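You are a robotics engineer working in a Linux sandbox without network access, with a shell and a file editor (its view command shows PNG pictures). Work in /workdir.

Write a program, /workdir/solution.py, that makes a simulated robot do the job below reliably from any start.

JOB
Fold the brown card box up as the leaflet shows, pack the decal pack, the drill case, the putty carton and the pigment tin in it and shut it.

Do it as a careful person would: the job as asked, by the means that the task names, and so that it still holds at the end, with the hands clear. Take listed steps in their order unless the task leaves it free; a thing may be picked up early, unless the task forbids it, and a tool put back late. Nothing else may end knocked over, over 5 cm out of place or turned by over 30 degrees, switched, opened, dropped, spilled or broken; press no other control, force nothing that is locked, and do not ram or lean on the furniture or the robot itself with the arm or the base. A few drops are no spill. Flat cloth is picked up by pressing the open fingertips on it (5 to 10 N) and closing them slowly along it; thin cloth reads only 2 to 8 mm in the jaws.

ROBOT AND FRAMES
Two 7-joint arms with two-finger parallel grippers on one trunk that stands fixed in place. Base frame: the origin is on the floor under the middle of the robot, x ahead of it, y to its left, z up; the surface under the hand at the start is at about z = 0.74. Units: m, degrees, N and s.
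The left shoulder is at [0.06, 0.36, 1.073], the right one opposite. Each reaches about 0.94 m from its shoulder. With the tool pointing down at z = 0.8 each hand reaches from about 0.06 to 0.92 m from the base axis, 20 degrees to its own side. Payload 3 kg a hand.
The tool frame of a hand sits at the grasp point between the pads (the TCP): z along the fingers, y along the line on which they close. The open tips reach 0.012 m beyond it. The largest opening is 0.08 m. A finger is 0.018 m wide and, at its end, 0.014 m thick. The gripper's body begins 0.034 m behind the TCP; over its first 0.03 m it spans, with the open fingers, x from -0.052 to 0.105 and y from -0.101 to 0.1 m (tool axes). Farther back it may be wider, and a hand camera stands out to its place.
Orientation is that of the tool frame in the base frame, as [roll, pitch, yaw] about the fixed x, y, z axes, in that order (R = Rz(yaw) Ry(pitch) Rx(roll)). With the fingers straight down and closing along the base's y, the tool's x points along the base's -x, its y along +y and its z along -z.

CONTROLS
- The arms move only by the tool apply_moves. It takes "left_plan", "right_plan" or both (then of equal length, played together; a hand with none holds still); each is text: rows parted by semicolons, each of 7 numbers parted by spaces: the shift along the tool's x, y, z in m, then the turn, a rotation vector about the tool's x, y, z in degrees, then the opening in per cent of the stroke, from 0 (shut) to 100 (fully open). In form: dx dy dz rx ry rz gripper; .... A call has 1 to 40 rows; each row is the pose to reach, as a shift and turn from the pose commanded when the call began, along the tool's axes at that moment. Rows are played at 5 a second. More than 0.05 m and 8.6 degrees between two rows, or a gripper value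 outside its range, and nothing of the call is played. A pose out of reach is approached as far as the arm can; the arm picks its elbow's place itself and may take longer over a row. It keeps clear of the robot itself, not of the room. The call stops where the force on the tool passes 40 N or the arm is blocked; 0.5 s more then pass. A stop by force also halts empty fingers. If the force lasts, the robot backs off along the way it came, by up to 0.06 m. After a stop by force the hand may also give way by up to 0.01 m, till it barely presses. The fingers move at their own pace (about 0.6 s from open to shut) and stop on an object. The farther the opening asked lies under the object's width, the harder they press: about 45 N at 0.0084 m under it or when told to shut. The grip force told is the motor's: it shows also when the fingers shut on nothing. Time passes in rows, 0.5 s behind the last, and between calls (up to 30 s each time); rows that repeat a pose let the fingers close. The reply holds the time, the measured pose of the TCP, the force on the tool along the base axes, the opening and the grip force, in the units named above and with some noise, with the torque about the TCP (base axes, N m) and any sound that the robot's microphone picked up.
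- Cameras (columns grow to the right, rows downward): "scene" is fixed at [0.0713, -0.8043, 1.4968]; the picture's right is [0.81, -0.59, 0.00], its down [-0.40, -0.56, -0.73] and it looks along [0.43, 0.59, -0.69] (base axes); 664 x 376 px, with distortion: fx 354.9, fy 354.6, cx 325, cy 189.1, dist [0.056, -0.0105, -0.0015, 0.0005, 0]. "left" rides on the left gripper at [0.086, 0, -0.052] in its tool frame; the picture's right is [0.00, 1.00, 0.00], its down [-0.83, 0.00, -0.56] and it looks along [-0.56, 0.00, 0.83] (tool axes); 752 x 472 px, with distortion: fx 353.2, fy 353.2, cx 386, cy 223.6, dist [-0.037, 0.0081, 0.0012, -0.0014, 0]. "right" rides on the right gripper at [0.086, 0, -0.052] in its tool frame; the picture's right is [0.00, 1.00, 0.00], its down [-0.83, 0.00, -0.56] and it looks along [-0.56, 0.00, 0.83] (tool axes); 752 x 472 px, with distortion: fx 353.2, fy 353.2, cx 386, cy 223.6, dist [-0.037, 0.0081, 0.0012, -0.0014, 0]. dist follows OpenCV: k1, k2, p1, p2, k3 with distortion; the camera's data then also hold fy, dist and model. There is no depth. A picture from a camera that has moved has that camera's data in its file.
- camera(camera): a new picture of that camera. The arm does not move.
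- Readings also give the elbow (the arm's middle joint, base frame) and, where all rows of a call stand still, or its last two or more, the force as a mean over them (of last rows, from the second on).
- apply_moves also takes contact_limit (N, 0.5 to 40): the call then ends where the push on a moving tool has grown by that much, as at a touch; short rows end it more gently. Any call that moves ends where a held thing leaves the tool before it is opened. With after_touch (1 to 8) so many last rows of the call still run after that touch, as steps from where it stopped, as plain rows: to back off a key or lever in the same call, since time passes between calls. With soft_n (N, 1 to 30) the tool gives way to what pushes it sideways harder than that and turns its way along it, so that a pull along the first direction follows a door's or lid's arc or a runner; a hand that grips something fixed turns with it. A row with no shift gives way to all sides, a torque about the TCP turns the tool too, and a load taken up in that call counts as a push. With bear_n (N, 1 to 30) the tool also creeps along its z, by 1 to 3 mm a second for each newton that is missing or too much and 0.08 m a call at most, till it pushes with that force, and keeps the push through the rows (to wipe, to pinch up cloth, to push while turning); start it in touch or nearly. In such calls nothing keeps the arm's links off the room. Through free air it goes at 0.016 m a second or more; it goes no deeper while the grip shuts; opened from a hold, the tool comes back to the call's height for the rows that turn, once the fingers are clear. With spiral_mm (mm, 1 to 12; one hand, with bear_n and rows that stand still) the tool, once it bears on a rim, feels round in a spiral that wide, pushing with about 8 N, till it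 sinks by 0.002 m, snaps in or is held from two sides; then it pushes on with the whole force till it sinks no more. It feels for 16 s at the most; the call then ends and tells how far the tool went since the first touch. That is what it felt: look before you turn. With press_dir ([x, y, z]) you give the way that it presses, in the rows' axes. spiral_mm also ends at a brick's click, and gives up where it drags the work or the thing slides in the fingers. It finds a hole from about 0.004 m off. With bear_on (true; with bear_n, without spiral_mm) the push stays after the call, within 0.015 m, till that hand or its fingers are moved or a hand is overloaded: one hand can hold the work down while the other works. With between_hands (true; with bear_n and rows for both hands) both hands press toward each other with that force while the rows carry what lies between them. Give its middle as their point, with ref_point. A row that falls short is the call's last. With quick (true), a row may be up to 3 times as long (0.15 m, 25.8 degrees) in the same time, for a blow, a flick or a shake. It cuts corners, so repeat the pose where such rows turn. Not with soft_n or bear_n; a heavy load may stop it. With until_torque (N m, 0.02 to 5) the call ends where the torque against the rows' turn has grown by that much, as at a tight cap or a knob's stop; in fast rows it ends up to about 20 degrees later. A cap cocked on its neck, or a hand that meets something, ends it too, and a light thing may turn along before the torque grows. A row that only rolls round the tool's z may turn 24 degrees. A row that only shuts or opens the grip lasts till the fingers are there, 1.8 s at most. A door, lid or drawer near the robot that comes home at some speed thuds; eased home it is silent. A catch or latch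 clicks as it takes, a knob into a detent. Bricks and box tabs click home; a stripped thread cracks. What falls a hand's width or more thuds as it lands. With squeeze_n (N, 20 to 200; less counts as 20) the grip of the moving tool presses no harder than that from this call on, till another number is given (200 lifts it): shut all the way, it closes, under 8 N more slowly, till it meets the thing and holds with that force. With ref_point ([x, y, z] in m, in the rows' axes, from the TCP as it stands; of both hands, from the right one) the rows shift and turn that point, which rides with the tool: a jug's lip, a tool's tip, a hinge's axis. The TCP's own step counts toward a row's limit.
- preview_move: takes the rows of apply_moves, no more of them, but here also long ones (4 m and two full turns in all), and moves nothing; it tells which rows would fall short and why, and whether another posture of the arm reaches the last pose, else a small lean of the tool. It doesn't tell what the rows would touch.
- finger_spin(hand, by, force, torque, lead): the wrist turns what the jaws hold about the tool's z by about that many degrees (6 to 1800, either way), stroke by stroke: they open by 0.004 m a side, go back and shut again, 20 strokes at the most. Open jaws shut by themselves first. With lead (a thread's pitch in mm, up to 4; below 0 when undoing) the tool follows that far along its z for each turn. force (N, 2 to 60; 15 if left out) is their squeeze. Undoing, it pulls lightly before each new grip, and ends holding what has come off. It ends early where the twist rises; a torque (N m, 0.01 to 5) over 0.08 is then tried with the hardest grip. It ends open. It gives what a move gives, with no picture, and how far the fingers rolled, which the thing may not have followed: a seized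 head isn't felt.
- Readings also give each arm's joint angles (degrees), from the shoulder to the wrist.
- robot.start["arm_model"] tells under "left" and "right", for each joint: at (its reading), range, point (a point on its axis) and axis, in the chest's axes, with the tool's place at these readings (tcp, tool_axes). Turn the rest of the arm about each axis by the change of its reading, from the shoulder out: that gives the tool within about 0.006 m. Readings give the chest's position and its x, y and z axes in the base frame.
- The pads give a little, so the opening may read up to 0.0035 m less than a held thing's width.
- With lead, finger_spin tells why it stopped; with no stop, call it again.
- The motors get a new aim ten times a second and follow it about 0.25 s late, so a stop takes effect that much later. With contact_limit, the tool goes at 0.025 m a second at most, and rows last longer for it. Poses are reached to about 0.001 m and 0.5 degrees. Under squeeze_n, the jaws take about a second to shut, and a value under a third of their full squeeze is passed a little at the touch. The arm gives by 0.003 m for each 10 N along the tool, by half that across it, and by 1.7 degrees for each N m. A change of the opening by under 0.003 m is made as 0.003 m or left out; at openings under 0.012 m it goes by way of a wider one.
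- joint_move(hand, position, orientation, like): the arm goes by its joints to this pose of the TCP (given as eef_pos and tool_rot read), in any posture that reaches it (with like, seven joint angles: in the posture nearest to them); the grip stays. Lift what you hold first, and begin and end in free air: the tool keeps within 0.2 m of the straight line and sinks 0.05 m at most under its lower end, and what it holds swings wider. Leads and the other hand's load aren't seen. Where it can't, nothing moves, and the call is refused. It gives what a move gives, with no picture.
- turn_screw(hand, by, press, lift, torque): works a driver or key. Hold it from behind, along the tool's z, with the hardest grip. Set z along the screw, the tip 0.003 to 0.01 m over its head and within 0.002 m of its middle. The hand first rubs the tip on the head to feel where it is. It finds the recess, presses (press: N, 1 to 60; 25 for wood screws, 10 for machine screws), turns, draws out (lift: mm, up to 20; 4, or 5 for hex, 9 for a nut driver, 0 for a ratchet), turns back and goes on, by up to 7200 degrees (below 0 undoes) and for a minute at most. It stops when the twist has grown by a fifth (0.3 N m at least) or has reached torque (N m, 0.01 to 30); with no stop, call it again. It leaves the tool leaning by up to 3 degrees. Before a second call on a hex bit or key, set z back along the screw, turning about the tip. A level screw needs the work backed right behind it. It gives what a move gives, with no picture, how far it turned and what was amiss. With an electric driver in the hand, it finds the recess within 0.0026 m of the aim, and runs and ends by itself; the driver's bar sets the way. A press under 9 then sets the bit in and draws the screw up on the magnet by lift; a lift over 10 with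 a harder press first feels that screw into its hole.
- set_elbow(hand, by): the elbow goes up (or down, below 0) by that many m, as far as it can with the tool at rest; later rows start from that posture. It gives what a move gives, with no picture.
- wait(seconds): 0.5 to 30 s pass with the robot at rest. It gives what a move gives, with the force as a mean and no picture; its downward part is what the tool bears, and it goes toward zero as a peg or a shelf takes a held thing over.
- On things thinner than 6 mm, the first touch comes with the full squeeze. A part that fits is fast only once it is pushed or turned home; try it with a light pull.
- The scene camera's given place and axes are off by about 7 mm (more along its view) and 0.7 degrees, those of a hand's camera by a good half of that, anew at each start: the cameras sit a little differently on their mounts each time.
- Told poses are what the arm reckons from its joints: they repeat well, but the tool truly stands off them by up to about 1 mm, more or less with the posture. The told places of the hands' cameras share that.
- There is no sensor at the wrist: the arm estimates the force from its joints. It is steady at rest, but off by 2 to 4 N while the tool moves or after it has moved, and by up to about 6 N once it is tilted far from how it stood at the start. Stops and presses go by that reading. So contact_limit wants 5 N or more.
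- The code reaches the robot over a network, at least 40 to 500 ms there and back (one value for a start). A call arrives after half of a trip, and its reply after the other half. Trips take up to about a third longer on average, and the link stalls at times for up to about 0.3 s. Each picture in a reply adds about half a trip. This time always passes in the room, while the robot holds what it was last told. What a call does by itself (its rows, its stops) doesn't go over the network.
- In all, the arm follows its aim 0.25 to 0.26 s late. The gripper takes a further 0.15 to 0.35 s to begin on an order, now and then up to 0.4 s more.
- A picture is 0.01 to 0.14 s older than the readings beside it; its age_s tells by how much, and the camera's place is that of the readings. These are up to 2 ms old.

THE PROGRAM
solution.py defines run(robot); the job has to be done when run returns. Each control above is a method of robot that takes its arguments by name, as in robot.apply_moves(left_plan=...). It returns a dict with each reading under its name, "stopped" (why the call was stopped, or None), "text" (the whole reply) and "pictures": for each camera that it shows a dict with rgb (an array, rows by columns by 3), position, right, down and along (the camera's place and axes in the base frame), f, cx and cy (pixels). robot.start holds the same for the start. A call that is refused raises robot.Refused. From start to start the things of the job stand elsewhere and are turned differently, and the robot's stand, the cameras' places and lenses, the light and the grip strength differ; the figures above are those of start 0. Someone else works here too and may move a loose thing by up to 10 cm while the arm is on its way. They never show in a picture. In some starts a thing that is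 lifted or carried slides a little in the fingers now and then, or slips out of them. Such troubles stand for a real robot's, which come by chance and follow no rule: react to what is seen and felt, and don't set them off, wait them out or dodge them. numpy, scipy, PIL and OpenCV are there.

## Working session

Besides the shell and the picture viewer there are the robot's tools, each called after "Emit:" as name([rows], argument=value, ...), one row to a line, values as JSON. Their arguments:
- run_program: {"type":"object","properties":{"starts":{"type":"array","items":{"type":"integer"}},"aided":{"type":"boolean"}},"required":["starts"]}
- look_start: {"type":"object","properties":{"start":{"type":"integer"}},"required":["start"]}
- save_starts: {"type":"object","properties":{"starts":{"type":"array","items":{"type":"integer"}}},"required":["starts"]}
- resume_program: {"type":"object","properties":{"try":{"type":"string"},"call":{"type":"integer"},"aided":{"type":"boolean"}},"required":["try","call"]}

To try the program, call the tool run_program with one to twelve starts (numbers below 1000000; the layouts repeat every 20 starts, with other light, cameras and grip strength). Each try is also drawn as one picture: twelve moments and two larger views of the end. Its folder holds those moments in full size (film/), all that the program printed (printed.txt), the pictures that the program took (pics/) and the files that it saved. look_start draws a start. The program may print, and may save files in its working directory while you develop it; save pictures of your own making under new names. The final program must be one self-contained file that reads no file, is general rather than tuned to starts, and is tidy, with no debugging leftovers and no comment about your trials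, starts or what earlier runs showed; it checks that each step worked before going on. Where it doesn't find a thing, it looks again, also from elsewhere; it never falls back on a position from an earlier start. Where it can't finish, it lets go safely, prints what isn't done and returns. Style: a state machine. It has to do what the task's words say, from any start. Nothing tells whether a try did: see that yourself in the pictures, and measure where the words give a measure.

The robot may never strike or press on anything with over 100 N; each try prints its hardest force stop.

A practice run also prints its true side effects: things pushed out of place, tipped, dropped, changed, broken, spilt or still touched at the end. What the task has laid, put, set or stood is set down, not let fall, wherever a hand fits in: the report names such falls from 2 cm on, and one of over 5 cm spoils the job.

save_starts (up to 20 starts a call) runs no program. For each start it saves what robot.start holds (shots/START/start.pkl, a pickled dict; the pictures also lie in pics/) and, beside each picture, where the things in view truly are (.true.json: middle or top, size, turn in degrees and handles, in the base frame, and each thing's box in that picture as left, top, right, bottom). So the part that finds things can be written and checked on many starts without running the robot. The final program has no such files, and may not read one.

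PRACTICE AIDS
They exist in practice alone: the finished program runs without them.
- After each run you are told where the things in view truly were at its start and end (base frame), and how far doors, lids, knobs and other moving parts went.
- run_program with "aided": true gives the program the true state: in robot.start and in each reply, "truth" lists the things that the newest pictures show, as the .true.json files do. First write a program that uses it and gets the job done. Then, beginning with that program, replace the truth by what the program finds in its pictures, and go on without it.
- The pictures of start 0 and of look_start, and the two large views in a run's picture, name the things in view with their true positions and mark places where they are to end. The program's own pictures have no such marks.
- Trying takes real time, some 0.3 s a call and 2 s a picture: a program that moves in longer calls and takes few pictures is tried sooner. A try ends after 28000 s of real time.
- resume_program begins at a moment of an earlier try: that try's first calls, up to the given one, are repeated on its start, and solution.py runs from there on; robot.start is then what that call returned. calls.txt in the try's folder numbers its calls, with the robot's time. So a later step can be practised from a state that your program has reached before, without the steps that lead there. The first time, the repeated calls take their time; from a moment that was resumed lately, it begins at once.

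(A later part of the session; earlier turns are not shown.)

View /workdir/v/scenes0.png

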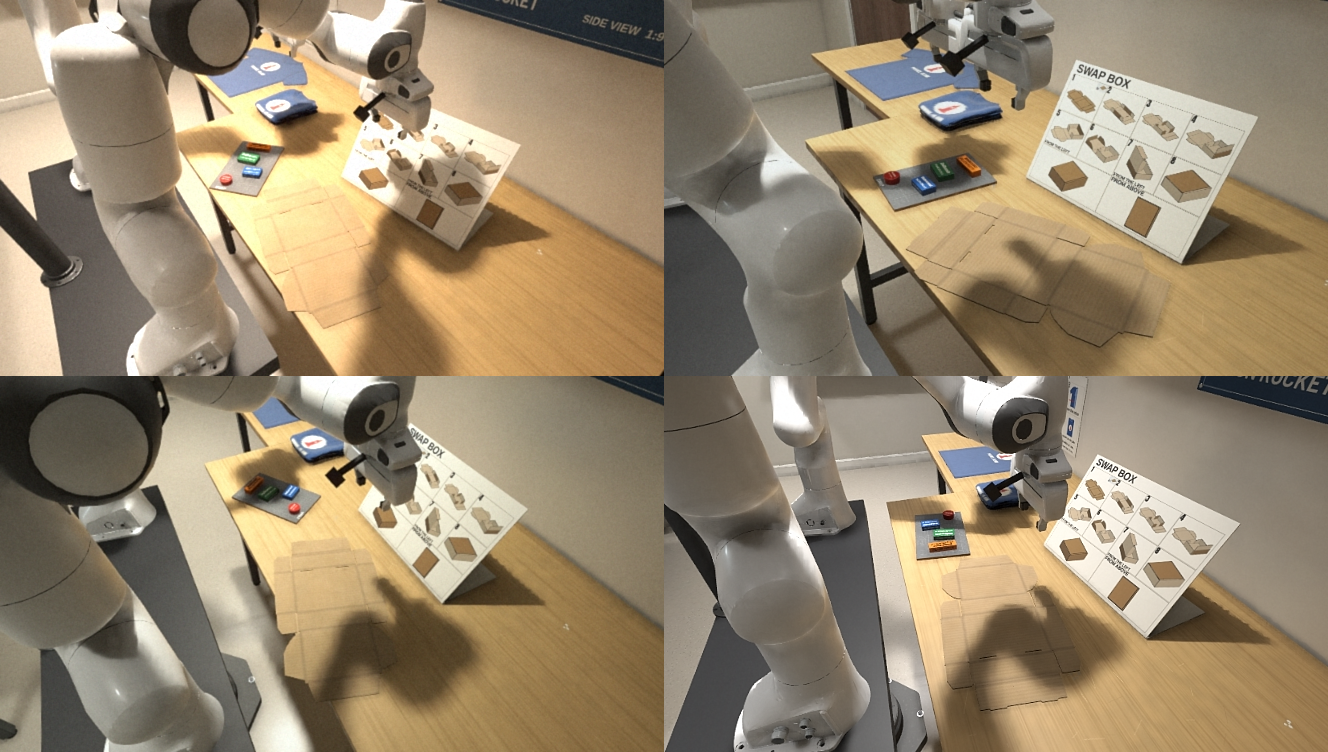

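View /workdir/v/scenes4.png

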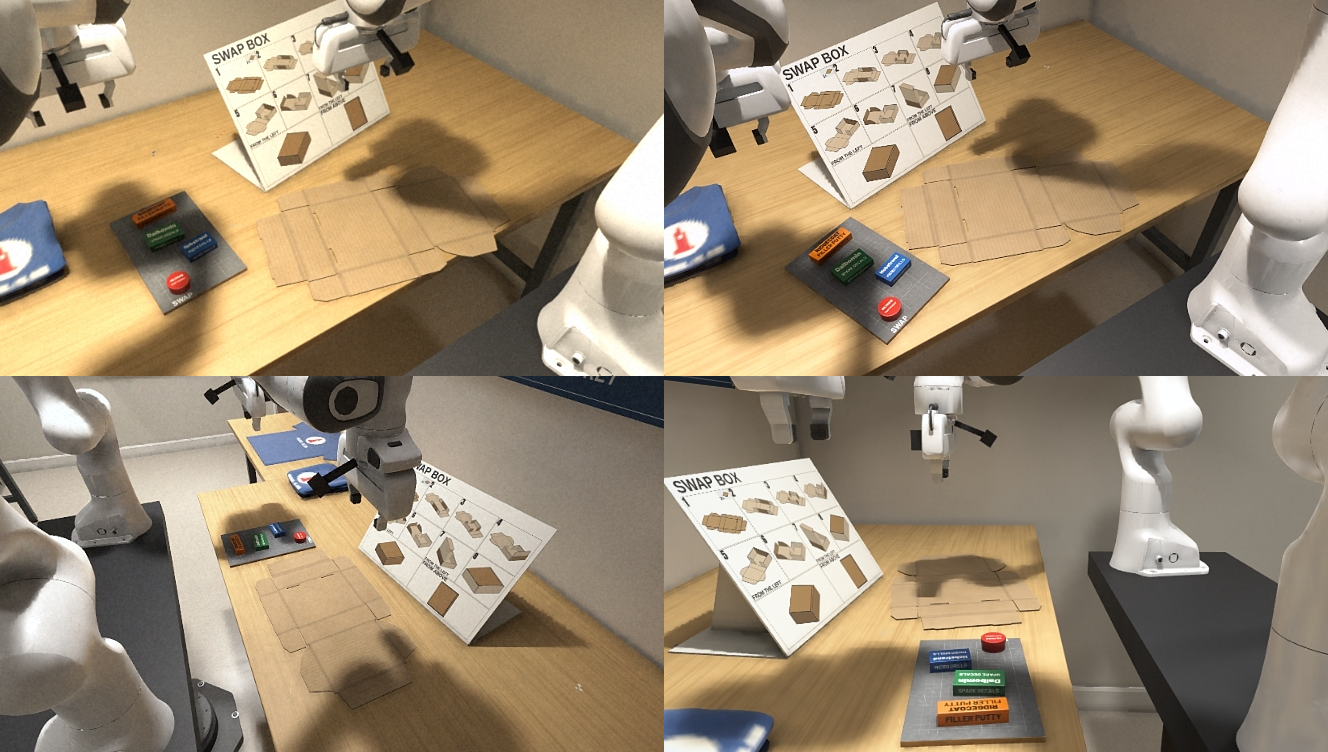

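View /workdir/v/scenes8.png

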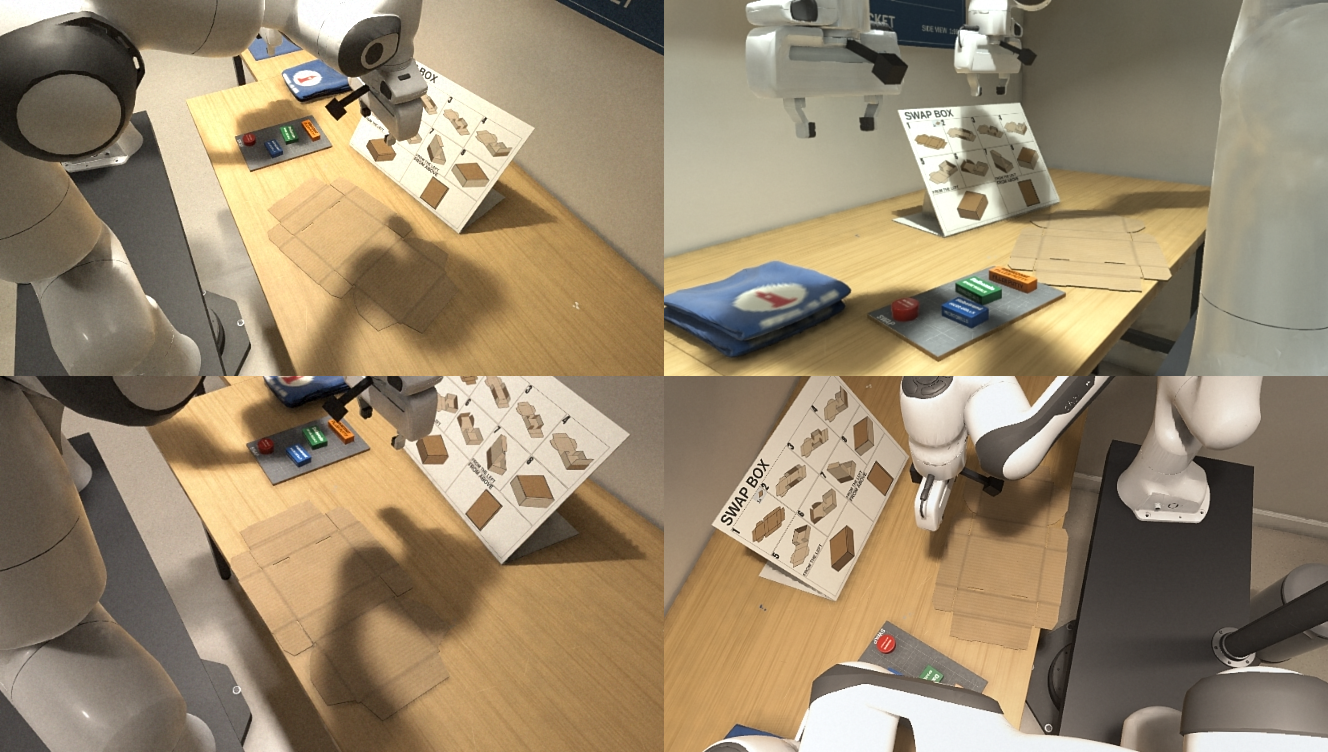

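View /workdir/v/scenes12.png

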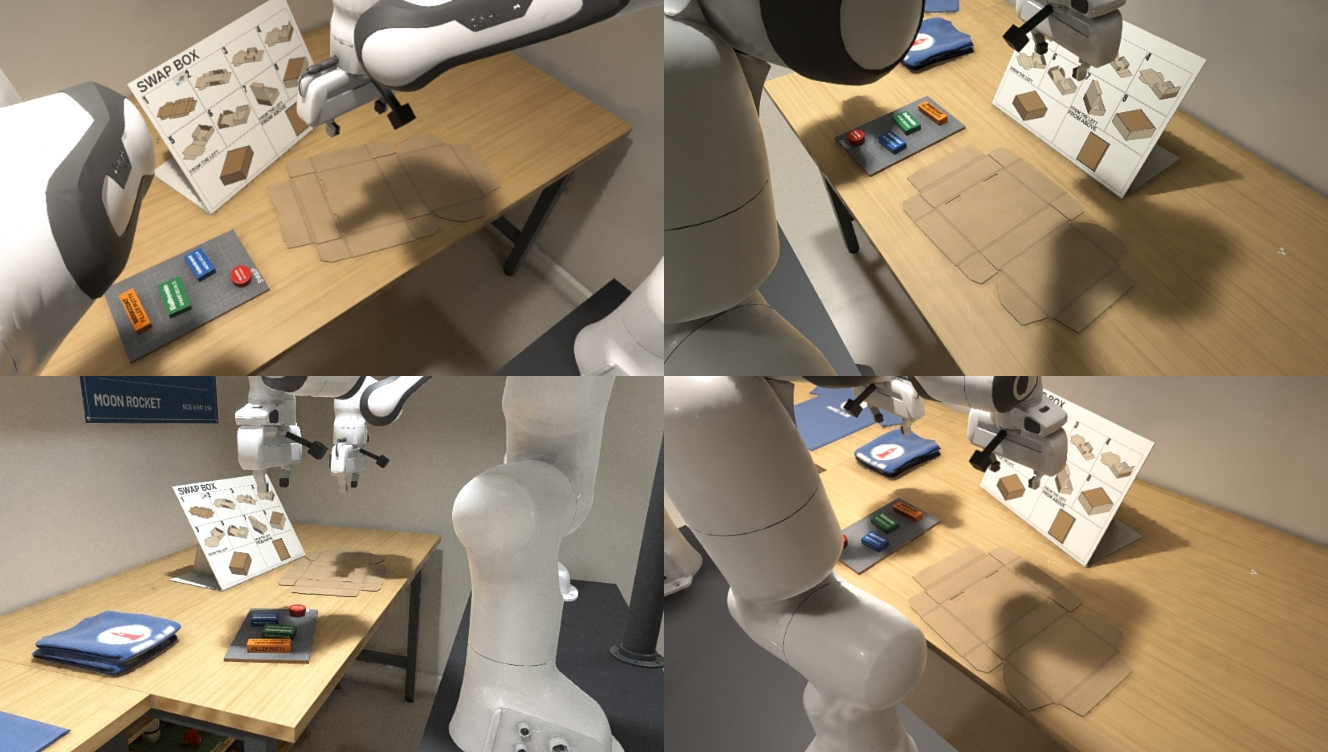

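View /workdir/v/scenes16.png

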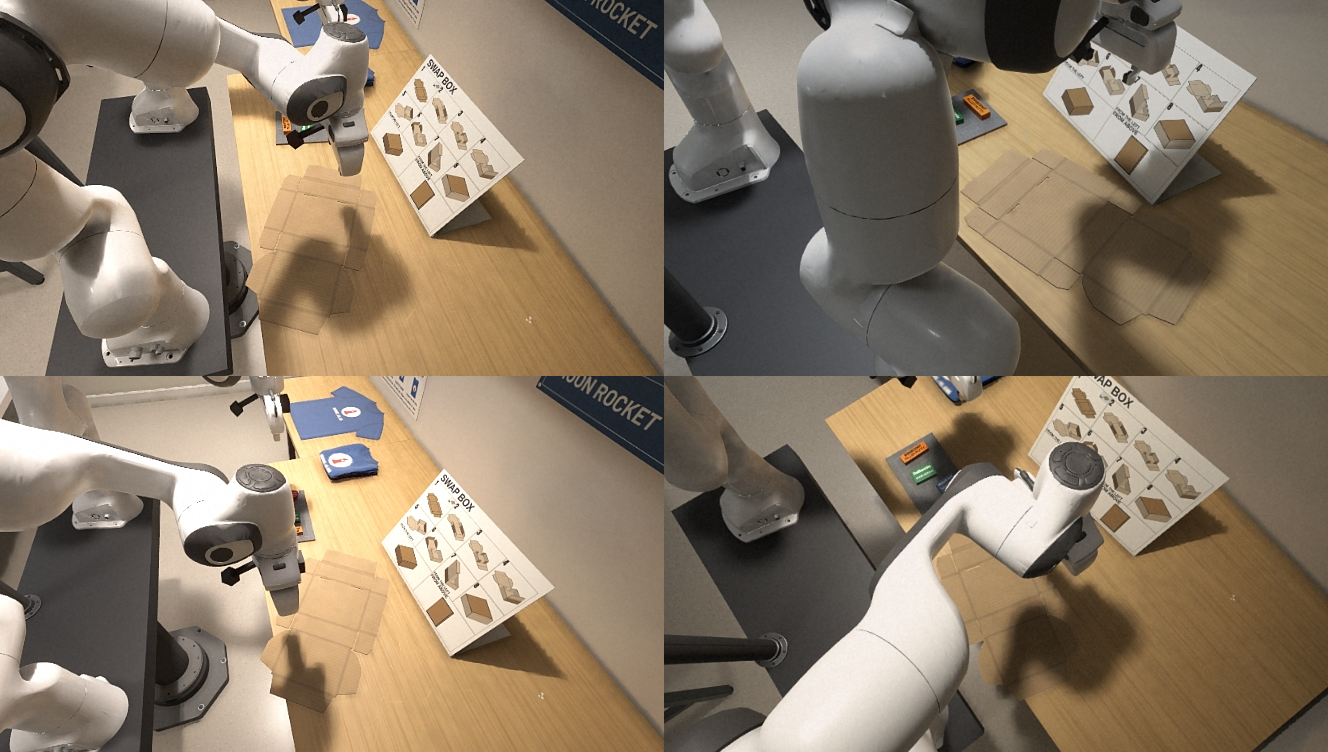

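```bash
cd /workdir; cat > solution.py <<'EOF'
import numpy as np, pickle, json
from scipy.spatial.transform import Rotation as Rot
from PIL import Image

def pose(r, h):
    return np.array(r[h+'_eef_pos']), Rot.from_euler('xyz', r[h+'_tool_rot'], degrees=True).as_matrix()

def move(robot, r, h, p, R, g=100):
    p0, R0 = pose(r, h)
    d = R0.T @ (p - p0); w = Rot.from_matrix(R0.T @ R).as_rotvec(degrees=True)
    n = int(max(np.linalg.norm(d)/0.04, np.linalg.norm(w)/7))+1
    rows = ['%.5f %.5f %.5f %.3f %.3f %.3f %.1f' % (*(d*k/n), *(w*k/n), g) for k in range(1, n+1)]
    return robot.apply_moves(**{h+'_plan': ';'.join(rows)})

CAM = np.array([0.086, 0, -0.052])
RC = np.array([[0,1,0],[-0.827,0,-0.562],[-0.562,0,0.827]]).T
def look(c, t, right):
    a = np.array(t)-np.array(c); a/=np.linalg.norm(a)
    x = np.array(right,float); x -= a*(x@a); x/=np.linalg.norm(x)
    Rw = np.stack([x, np.cross(a,x), a],1)
    R = Rot.from_matrix(Rw @ RC.T).as_matrix()
    return np.array(c)-R@CAM, R

def run(robot):
    r = robot.start
    for t in r['truth']: print(t)
    out=[]
    for c,t in [((0.42,-0.27,1.10),(0.70,-0.31,0.87)), ((0.55,-0.18,1.03),(0.715,-0.2,0.90)),((0.53,-0.38,1.03),(0.69,-0.4,0.90)),
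                ((0.35,-0.3,1.15),(0.40,-0.3,0.74)),((0.35,-0.15,0.98),(0.43,-0.15,0.74)),((0.30,-0.42,0.98),(0.36,-0.42,0.74))]:
        p,R = look(c,t,(0,1,0))
        r = move(robot, r, 'right', p, R)
        print(r['text'], list(r['pictures'].keys()))
        q = robot.camera(camera='right')
        out.append(q)
    print(q.keys())
    for t in q['truth']: print(t)
    pickle.dump(out, open('views.pkl','wb'))
EOF
```

```text
(no output)
```

Emit:
run_program(starts=[0], aided=true)

```text
start 0: the program ran to its end; ended at 15 s after 12 calls; force stops 0; side effects: none; picture: runs/002_start0/film.png
truly, at the start (base frame, m): brown card box middle [0.416, -0.226, 0.741], turned 166.0 degrees; decal pack middle [0.406, 0.125, 0.756], turned -54.0 degrees; brown card box inside top [0.415, -0.227, 0.743], turned 166.0 degrees; drill case middle [0.383, 0.053, 0.756], turned -45.0 degrees; putty carton middle [0.464, 0.162, 0.757], turned -47.0 degrees; pigment tin middle [0.299, 0.068, 0.757], turned -50.0 degrees; box leaflet middle [0.741, -0.312, 0.873], turned -81.0 degrees; brown card box left side middle [0.53, -0.255, 0.741], turned to -0.0 degrees (shut 90.0, open 0.0); brown card box left back ear middle [0.506, -0.349, 0.741], turned to 0.0 degrees (shut 90.0, open 0.0); brown card box left front ear middle [0.554, -0.16, 0.741], turned to -0.0 degrees (shut 90.0, open 0.0); folded blue t-shirt middle [0.687, 0.341, 0.771], turned -89.0 degrees; folded blue t-shirt middle [0.697, 0.345, 0.75], turned -91.0 degrees; brown card box left lid wing middle [0.472, -0.44, 0.741], turned to 0.0 degrees (shut 90.0, open 0.0); brown card box back wall middle [0.392, -0.321, 0.741], turned to -0.0 degrees (shut 90.0, open 0.0); brown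 card box front wall middle [0.44, -0.13, 0.741], turned to -0.0 degrees (shut 90.0, open 0.0); brown card box wall top middle [0.447, -0.101, 0.741], turned to -0.0 degrees (shut 90.0, open 0.0)
truly, at the end (base frame, m): brown card box middle [0.416, -0.226, 0.741], turned 166.0 degrees; decal pack middle [0.406, 0.125, 0.756], turned -54.0 degrees; brown card box inside top [0.415, -0.227, 0.743], turned 166.0 degrees; drill case middle [0.383, 0.053, 0.756], turned -45.0 degrees; putty carton middle [0.464, 0.162, 0.757], turned -47.0 degrees; pigment tin middle [0.299, 0.068, 0.757], turned -50.0 degrees; brown card box lid middle [0.369, -0.411, 0.741], turned to 0.0 degrees (shut 90.0, open 0.0); brown card box lid flap middle [0.347, -0.497, 0.741], turned to 0.0 degrees (shut 90.0, open 0.0); brown card box back wall middle [0.392, -0.321, 0.741], turned to -0.0 degrees (shut 90.0, open 0.0); brown card box right lid wing middle [0.265, -0.388, 0.741], turned to 0.0 degrees (shut 90.0, open 0.0); brown card box left lid wing middle [0.472, -0.44, 0.741], turned to 0.0 degrees (shut 90.0, open 0.0); brown card box right back ear middle [0.278, -0.291, 0.741], turned to 0.0 degrees (shut 90.0, open 0.0); brown card box left back ear middle [0.506, -0.349, 0.741], turned to 0.0 degrees (shut 90.0, open 0.0); brown card box right side middle [0.301, -0.197, 0.741], turned to -0.0 degrees (shut 90.0, open 0.0); brown card box left side middle [0.53, -0.255, 0.741], turned to -0.0 degrees (shut 90.0, open 0.0); folded blue t-shirt middle [0.687, 0.341, 0.771], turned -89.0 degrees
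truly, parts that move: brown card box left side turns from 90 (shut) to 0 (open) degrees: -0 at the start, -0 to -0 on the way, -0 at the end; brown card box left back ear turns from 90 (shut) to 0 (open) degrees: 0 at the start, 0 to 0 on the way, 0 at the end; brown card box left front ear turns from 90 (shut) to 0 (open) degrees: -0 at the start, -0 to -0 on the way, -0 at the end; brown card box left lid wing turns from 90 (shut) to 0 (open) degrees: 0 at the start, 0 to 0 on the way, 0 at the end; brown card box back wall turns from 90 (shut) to 0 (open) degrees: -0 at the start, -0 to -0 on the way, -0 at the end; brown card box front wall turns from 90 (shut) to 0 (open) degrees: -0 at the start, -0 to -0 on the way, -0 at the end; brown card box wall top turns from 90 (shut) to 0 (open) degrees: -0 at the start, -0 to -0 on the way, -0 at the end; brown card box inner wall turns from 90 (shut) to 0 (open) degrees: -0 at the start, -0 to -0 on the way, -0 at the end
 [0.156, 0.106], 'yaw': 166.0}
{'name': 'drill case', 'centre': [0.383, 0.053, 0.756], 'size': [0.058, 0.036, 0.017], 'yaw': -45.0, 'tilt': 0, 'foot_top_z': [0.748, 0.765]}
{'name': 'putty carton', 'centre': [0.464, 0.162, 0.757], 'size': [0.082, 0.026, 0.018], 'yaw': -47.0, 'tilt': 0, 'foot_top_z': [0.748, 0.766]}
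{'name': 'pigment tin', 'centre': [0.299, 0.068, 0.757], 'size': [0.039, 0.039, 0.018], 'yaw': -50.0, 'tilt': 0, 'foot_top_z': [0.748, 0.766]}
{'name': 'brown card box lid', 'centre': [0.369, -0.411, 0.741], 'moves': 'turns', 'axis': [-0.97, 0.24, 0.0], 'pivot': [0.385, -0.347, 0.741], 'now': 0.0, 'shut_open': [90.0, 0.0]}
{'name': 'brown card box lid flap', 'centre': [0.347, -0.497, 0.741], 'handles': [[0.344, -0.511, 0.741]], 'moves': 'turns', 'axis': [-0.97, 0.24, 0.0], 'pivot': [0.353, -0.475, 0.741], 'now': 0.0, 'shut_open': [90.0, 0.0]}
{'name': 'brown card box back wall', 'centre': [0.392, -0.321, 0.741], 'moves': 'turns', 'axis': [-0.97, 0.24, 0.0], 'pivot': [0.398, -0.295, 0.741], 'now': -0.0, 'shut_open': [90.0, 0.0]}
{'name': 'brown card box right lid wing', 'centre': [0.265, -0.388, 0.741], 'handles': [[0.245, -0.396, 0.741]], 'moves': 'turns', 'axis': [0.24, 0.97, 0.0], 'pivot': [0.285, -0.39, 0.741], 'now': 0.0, 'shut_open': [90.0, 0.0]}
{'name': 'brown card box left lid wing', 'centre': [0.472, -0.44, 0.741], 'handles': [[0.485, -0.457, 0.741]], 'moves': 'turns', 'axis': [-0.24, -0.97, 0.0], 'pivot': [0.453, -0.433, 0.741], 'now': 0.0, 'shut_open': [90.0, 0.0]}
{'name': 'brown card box right back ear', 'centre': [0.278, -0.291, 0.741], 'handles': [[0.276, -0.314, 0.741]], 'moves': 'turns', 'axis': [-0.97, 0.24, 0.0], 'pivot': [0.284, -0.263, 0.741], 'now': 0.0, 'shut_open': [90.0, 0.0]}
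{'name': 'brown card box left back ear', 'centre': [0.506, -0.349, 0.741], 'handles': [[0.491, -0.369, 0.741]], 'moves': 'turns', 'axis': [-0.97, 0.24, 0.0], 'pivot': [0.514, -0.321, 0.741], 'now': 0.0, 'shut_open': [90.0, 0.0]}
{'name': 'brown card box right side', 'centre': [0.301, -0.197, 0.741], 'moves': 'turns', 'axis': [0.24, 0.97, 0.0], 'pivot': [0.327, -0.203, 0.741], 'now': -0.0, 'shut_open': [90.0, 0.0]}
{'name': 'brown card box left side', 'centre': [0.53, -0.255, 0.741], 'moves': 'turns', 'axis': [-0.24, -0.97, 0.0], 'pivot': [0.505, -0.248, 0.741], 'now': -0.0, 'shut_open': [90.0, 0.0]}
{'name': 'folded blue t-shirt', 'centre': [0.687, 0.341, 0.771], 'size': [0.189, 0.229, 0.021], 'yaw': -89.0, 'tilt': 0, 'foot_top_z': [0.761, 0.782]}
```

```bash
cd /workdir; ls -R runs/002_start0; cat runs/002_start0/calls.txt; head -c 5000 runs/002_start0/printed.txt | tail -c 2500
```

```text
runs/002_start0:
calls.txt
film
film.png
pics
printed.txt
solution.py
views.pkl

runs/002_start0/film:
00_0s.png
01_0s.png
02_6s.png
03_6s.png
04_6s.png
05_6s.png
06_11s.png
07_11s.png
08_11s.png
09_11s.png
10_15s.png
11_15s.png

runs/002_start0/pics:
000_left.json
000_left.png
000_right.json
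000_right.png
000_scene.json
000_scene.png
002_right.json
002_right.png
004_right.json
004_right.png
007_right.json
007_right.png
009_right.json
009_right.png
012_right.json
012_right.png
014_right.json
014_right.png
1 1.6 s apply_moves
2 2.0 s camera
3 4.0 s apply_moves
4 4.2 s camera
5 6.4 s apply_moves
6 6.7 s camera
7 9.1 s apply_moves
8 9.3 s camera
9 11.5 s apply_moves
10 11.7 s camera
11 14.8 s apply_moves
12 15.2 s camera
: [90.0, 0.0]}
{'name': 'brown card box wall top', 'centre': [0.447, -0.101, 0.741], 'moves': 'turns', 'axis': [0.97, -0.24, 0.0], 'pivot': [0.446, -0.105, 0.741], 'now': -0.0, 'shut_open': [90.0, 0.0]}
time_s: 1.6
left_eef_pos: [0.6164, 0.1895, 1.0588]
left_tool_rot: [-180.0, 0.0, -180.0]
left_ft_force: [-1.6, 1.9, 1.2]
left_ft_torque: [-0.19, -0.02, 0.01]
left_finger_gap: 0.0799
left_finger_force: 0.0
left_joint angles: [11.4, 6.6, 5.8, 112.1, -0.8, 61.4, 17.5]
left_elbow: [0.174, 0.3289, 1.3781]
right_eef_pos: [0.5164, -0.2803, 1.0749]
right_tool_rot: [-176.0, 16.7, 176.2]
right_ft_force: [-0.7, 0.7, 1.1]
right_ft_torque: [-0.2, 0.05, 0.01]
right_finger_gap: 0.0799
right_finger_force: 0.0
right_joint angles: [6.2, -21.6, 5.5, 145.5, -9.5, 41.4, 22.3]
right_elbow: [0.019, -0.356, 1.3973]
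right joints allow a turn about the tool's z of: [150.0, -270.0]
chest position: [-0.0004, -0.0001, 1.073]
chest axes: [[1.0, -0.0001, 0.0003], [0.0001, 1.0, 0.0], [-0.0003, 0.0, 1.0]] []
time_s: 4.0
left_eef_pos: [0.6171, 0.1899, 1.0587]
left_tool_rot: [-180.0, 0.0, -180.0]
left_ft_force: [0.1, 1.6, 0.9]
left_ft_torque: [-0.11, 0.05, 0.04]
left_finger_gap: 0.0799
left_finger_force: 0.1
left_joint angles: [11.4, 6.6, 5.8, 112.1, -0.8, 61.4, 17.6]
left_elbow: [0.174, 0.3289, 1.3781]
right_eef_pos: [0.6471, -0.1877, 1.0058]
right_tool_rot: [-176.1, 17.3, 177.0]
right_ft_force: [-0.1, 0.7, 1.0]
right_ft_torque: [0.07, -0.02, -0.07]
right_finger_gap: 0.0799
right_finger_force: 0.0
right_joint angles: [7.2, 9.2, 10.7, 121.5, -19.5, 36.1, 35.6]
right_elbow: [0.1879, -0.328, 1.372]
right joints allow a turn about the tool's z of: [80.0, -250.0]
chest position: [0.0001, -0.0, 1.073]
chest axes: [[1.0, 0.0002, -0.0001], [-0.0002, 1.0, -0.0001], [0.0001, 0.0001, 1.0]] []
time_s: 6.4
left_eef_pos: [0.6168, 0.1897, 1.0583]
left_tool_rot: [-180.0, 0.0, -180.0]
left_ft_force: [-0.2, 0.7, 0.0]
left_ft_torque: [0.0, 0.04, 0.07]
left_finger_gap: 0.0799
left_finger_force: 0.1
left_joint angles: [11.4, 6.6, 5.8, 112.1, -0.8, 61.3, 17.6]
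left_elbow: [0.174, 0.3289, 1.3781]
right_eef_pos: [0.6267, -0.3899, 1.005]
right_tool_rot: [-176.8, 17.0, 176.5]
right_ft_force: [-0.2, -0.4, 0.5]
right_ft_torque: [-0.05, 0.01, -0.06]
right_finger_gap: 0.0799
right_finger_force: 0.1
right_joint angles: [-5.2, 1.5, 2.5, 132.8, -7.2, 28.9, 7.0]
right_elbow: [0.1511, -0.3652, 1.387]
right joints allow a turn about the tool's z of: [110.0, -210.0]
chest position: [-0.0001, -0.0, 1.073]
chest axes: [[1.0, -0.0
```

View /workdir/runs/002_start0/pics/002_right.png

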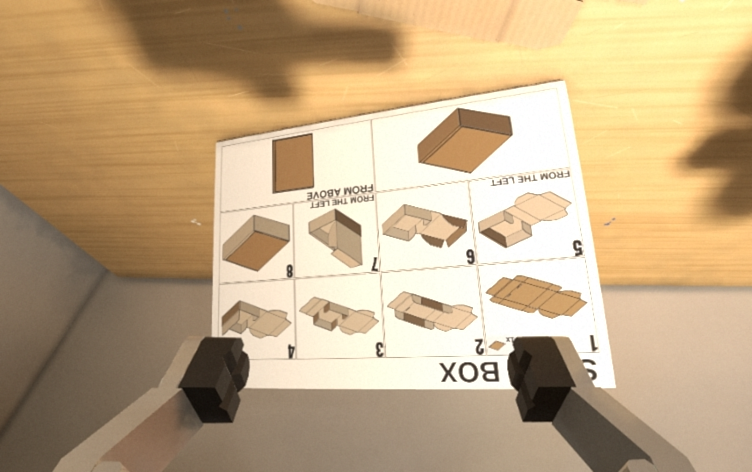

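```bash
cd /workdir; python3 -c "
import cv2,numpy as np
d='runs/002_start0/pics/'
a=[cv2.rotate(cv2.imread(d+f),cv2.ROTATE_180) for f in ['004_right.png','007_right.png']]
cv2.imwrite('v/a.png',cv2.resize(a[0],None,fx=2,fy=2,interpolation=cv2.INTER_CUBIC))
cv2.imwrite('v/b.png',cv2.resize(a[1],None,fx=2,fy=2,interpolation=cv2.INTER_CUBIC))
a=[cv2.imread(d+f) for f in ['009_right.png','012_right.png','014_right.png']]
cv2.imwrite('v/c.png',np.vstack(a))
"
```

```text
(no output)
```

View /workdir/v/a.png

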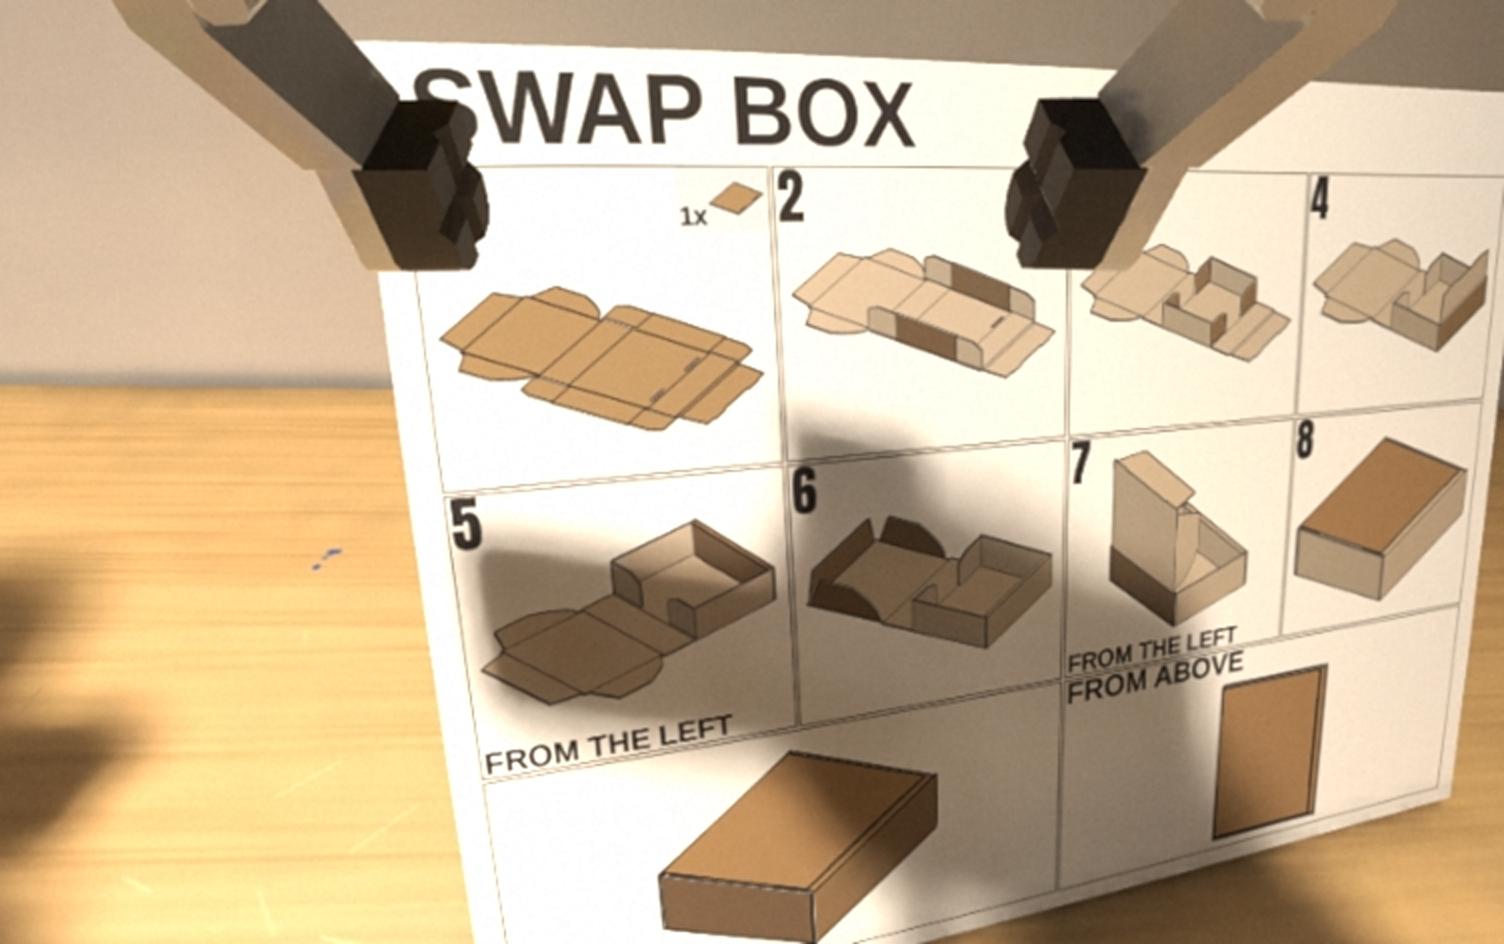

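View /workdir/v/b.png

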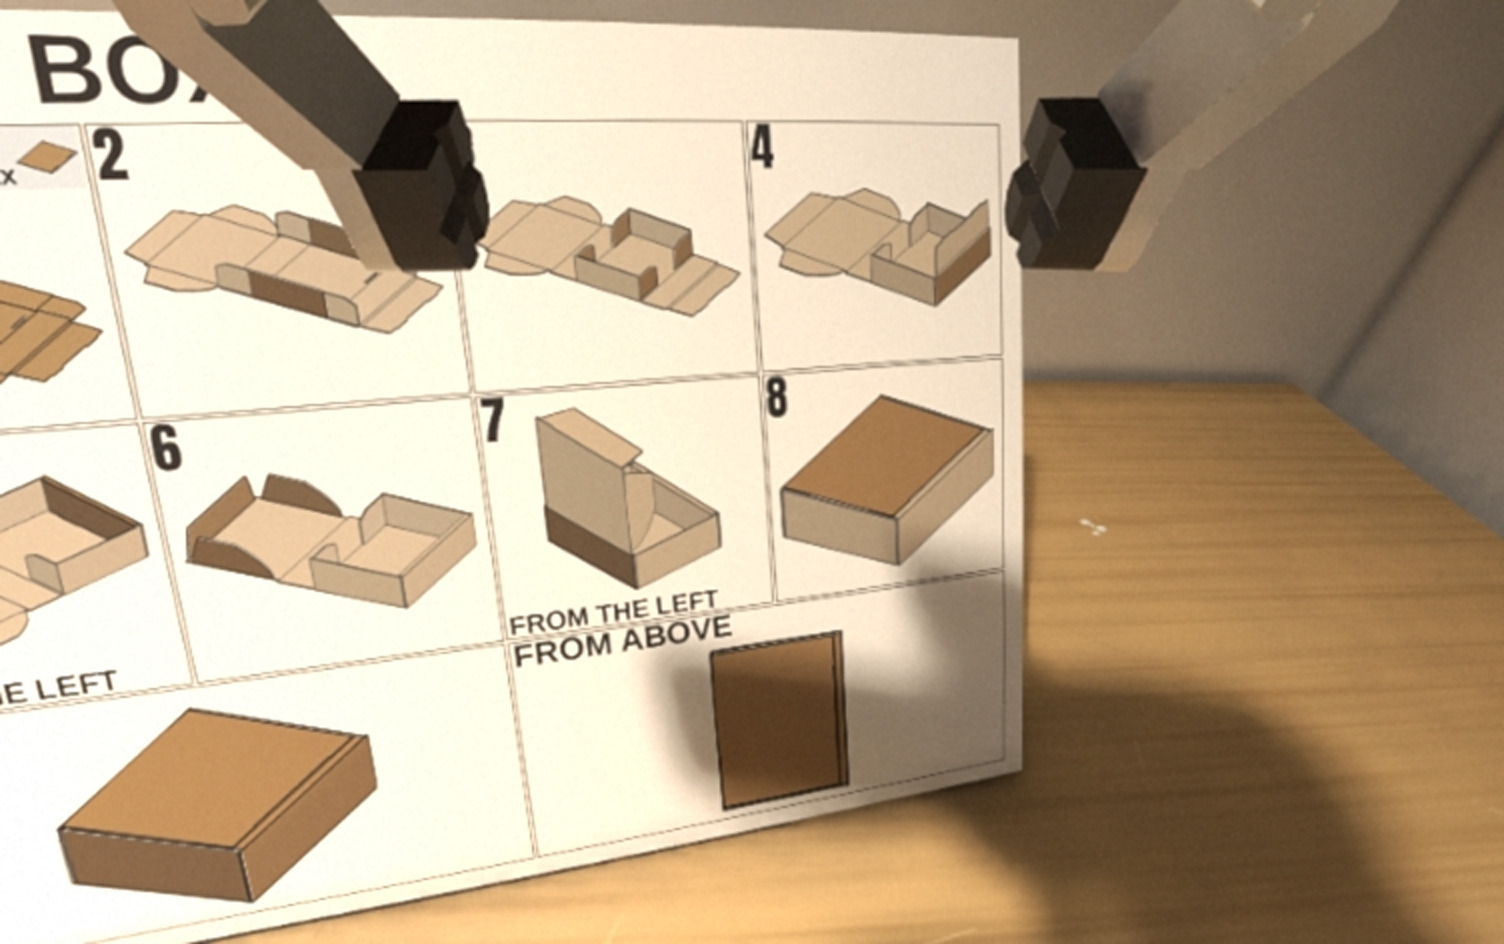

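View /workdir/v/c.png

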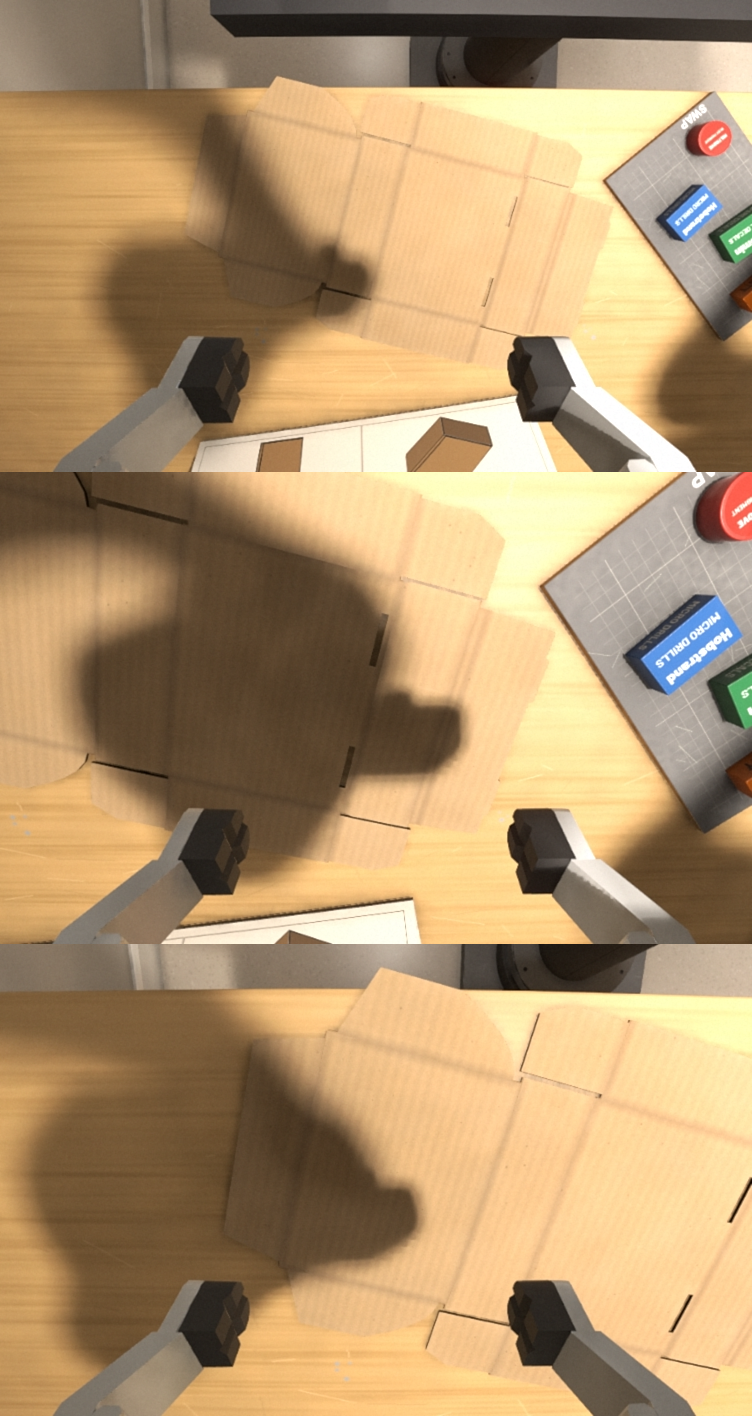

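```bash
cd /workdir; cat > vis.py <<'EOF'
import numpy as np, cv2
def project(pic, P):
    P=np.asarray(P,float)
    d=P-pic['position']
    x=d@pic['right']; y=d@pic['down']; z=d@pic['along']
    z=np.where(z<1e-3,np.nan,z)
    a=x/z; b=y/z
    k1,k2,p1,p2,k3=pic['dist']
    r2=a*a+b*b
    s=1+k1*r2+k2*r2*r2+k3*r2**3
    u=a*s+2*p1*a*b+p2*(r2+2*a*a); v=b*s+p1*(r2+2*b*b)+2*p2*a*b
    u=np.where(r2<2.5,u,np.nan)
    return np.stack([pic['f']*u+pic['cx'], pic['fy']*v+pic['cy']],-1)
def rect(pic, c, yaw, x0,x1,y0,y1, res, z):
    xs=np.arange(x0,x1,res); ys=np.arange(y0,y1,res)
    X,Y=np.meshgrid(xs,ys,indexing='ij')   # rows: box x, cols: box y
    ca,sa=np.cos(np.radians(yaw)),np.sin(np.radians(yaw))
    P=np.stack([c[0]+ca*X-sa*Y,c[1]+sa*X+ca*Y,np.full_like(X,z)],-1)
    uv=np.nan_to_num(project(pic,P),nan=-99).astype(np.float32)
    return cv2.remap(pic['rgb'],uv[...,0],uv[...,1],cv2.INTER_CUBIC)
EOF
python3 -c "
import pickle,cv2,numpy as np
from vis import *
v=pickle.load(open('runs/002_start0/views.pkl','rb'))
for i in (4,5):
    pic=v[i]['pictures']['right']
    y0,y1=(-0.22,0.14) if i==4 else (-0.02,0.34)
    res=0.00025
    im=rect(pic,(0.416,-0.226),166,-0.16,0.16,y0,y1,res,0.743)[...,::-1].copy()
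    for y in np.arange(y0,y1,0.02):
        c=int(round((y-y0)/res)); cv2.line(im,(c,0),(c,12),(255,0,0),1); cv2.putText(im,'%d'%round(y*1000),(c-10,25),0,0.4,(255,0,0))
    for x in np.arange(-0.16,0.16,0.02):
        c=int(round((x+0.16)/res)); cv2.line(im,(0,c),(12,c),(255,0,0),1); cv2.putText(im,'%d'%round(x*1000),(14,c+4),0,0.4,(255,0,0))
    cv2.imwrite(f'v/r{i}.png',im)
seen={}
for q in v:
    for t in q['truth']:
        if 'moves' in t: seen[t['name']]=t
ca,sa=np.cos(np.radians(166)),np.sin(np.radians(166))
def L(p): 
    d=np.array(p[:2])-(0.416,-0.226); return np.round([1000*(ca*d[0]+sa*d[1]),1000*(-sa*d[0]+ca*d[1])],1)
for n,t in seen.items(): print(n,'c',L(t['centre']),'piv',L(t['pivot']),[L(h) for h in t.get('handles',[])])
"
```

```text
brown card box left side c [-117.6    0.6] piv [-91.7  -0.2] []
brown card box left back ear c [-117.1   97.6] piv [-118.1   68.5] [array([-107.4,  120.6])]
brown card box left front ear c [-117.9  -97.4] piv [-119.1  -67.8] [array([-108. , -120.7])]
brown card box back wall c [ 0.3 98. ] piv [ 0.8 71.3] []
brown card box left lid wing c [-106.1  194.1] piv [-86.  191.9] [array([-122.8,  207.4])]
brown card box front wall c [ -0.1 -99. ] piv [  0.4 -72. ] []
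brown card box wall top c [   0.2 -128.8] piv [   0.2 -124.7] []
brown card box inner wall c [ 1.000e-01 -1.576e+02] piv [-1.000e-01 -1.319e+02] [array([  -0.4, -176.3])]
brown card box lid c [  0.8 190.9] piv [  0.8 124.9] []
brown card box right back ear c [118.2  96.5] piv [119.1  67.8] [array([114.6, 119.3])]
brown card box right side c [118.6  -0.3] piv [91.9 -0.8] []
brown card box right lid wing c [107.3 193.7] piv [ 87.4 190.8] [array([124.8, 206.3])]
brown card box right front ear c [118.3 -98.3] piv [119.  -68.2] [array([ 113.7, -121.1])]
brown card box lid flap c [  1.4 279.6] piv [  0.9 256.8] [array([  0.9, 294. ])]
```

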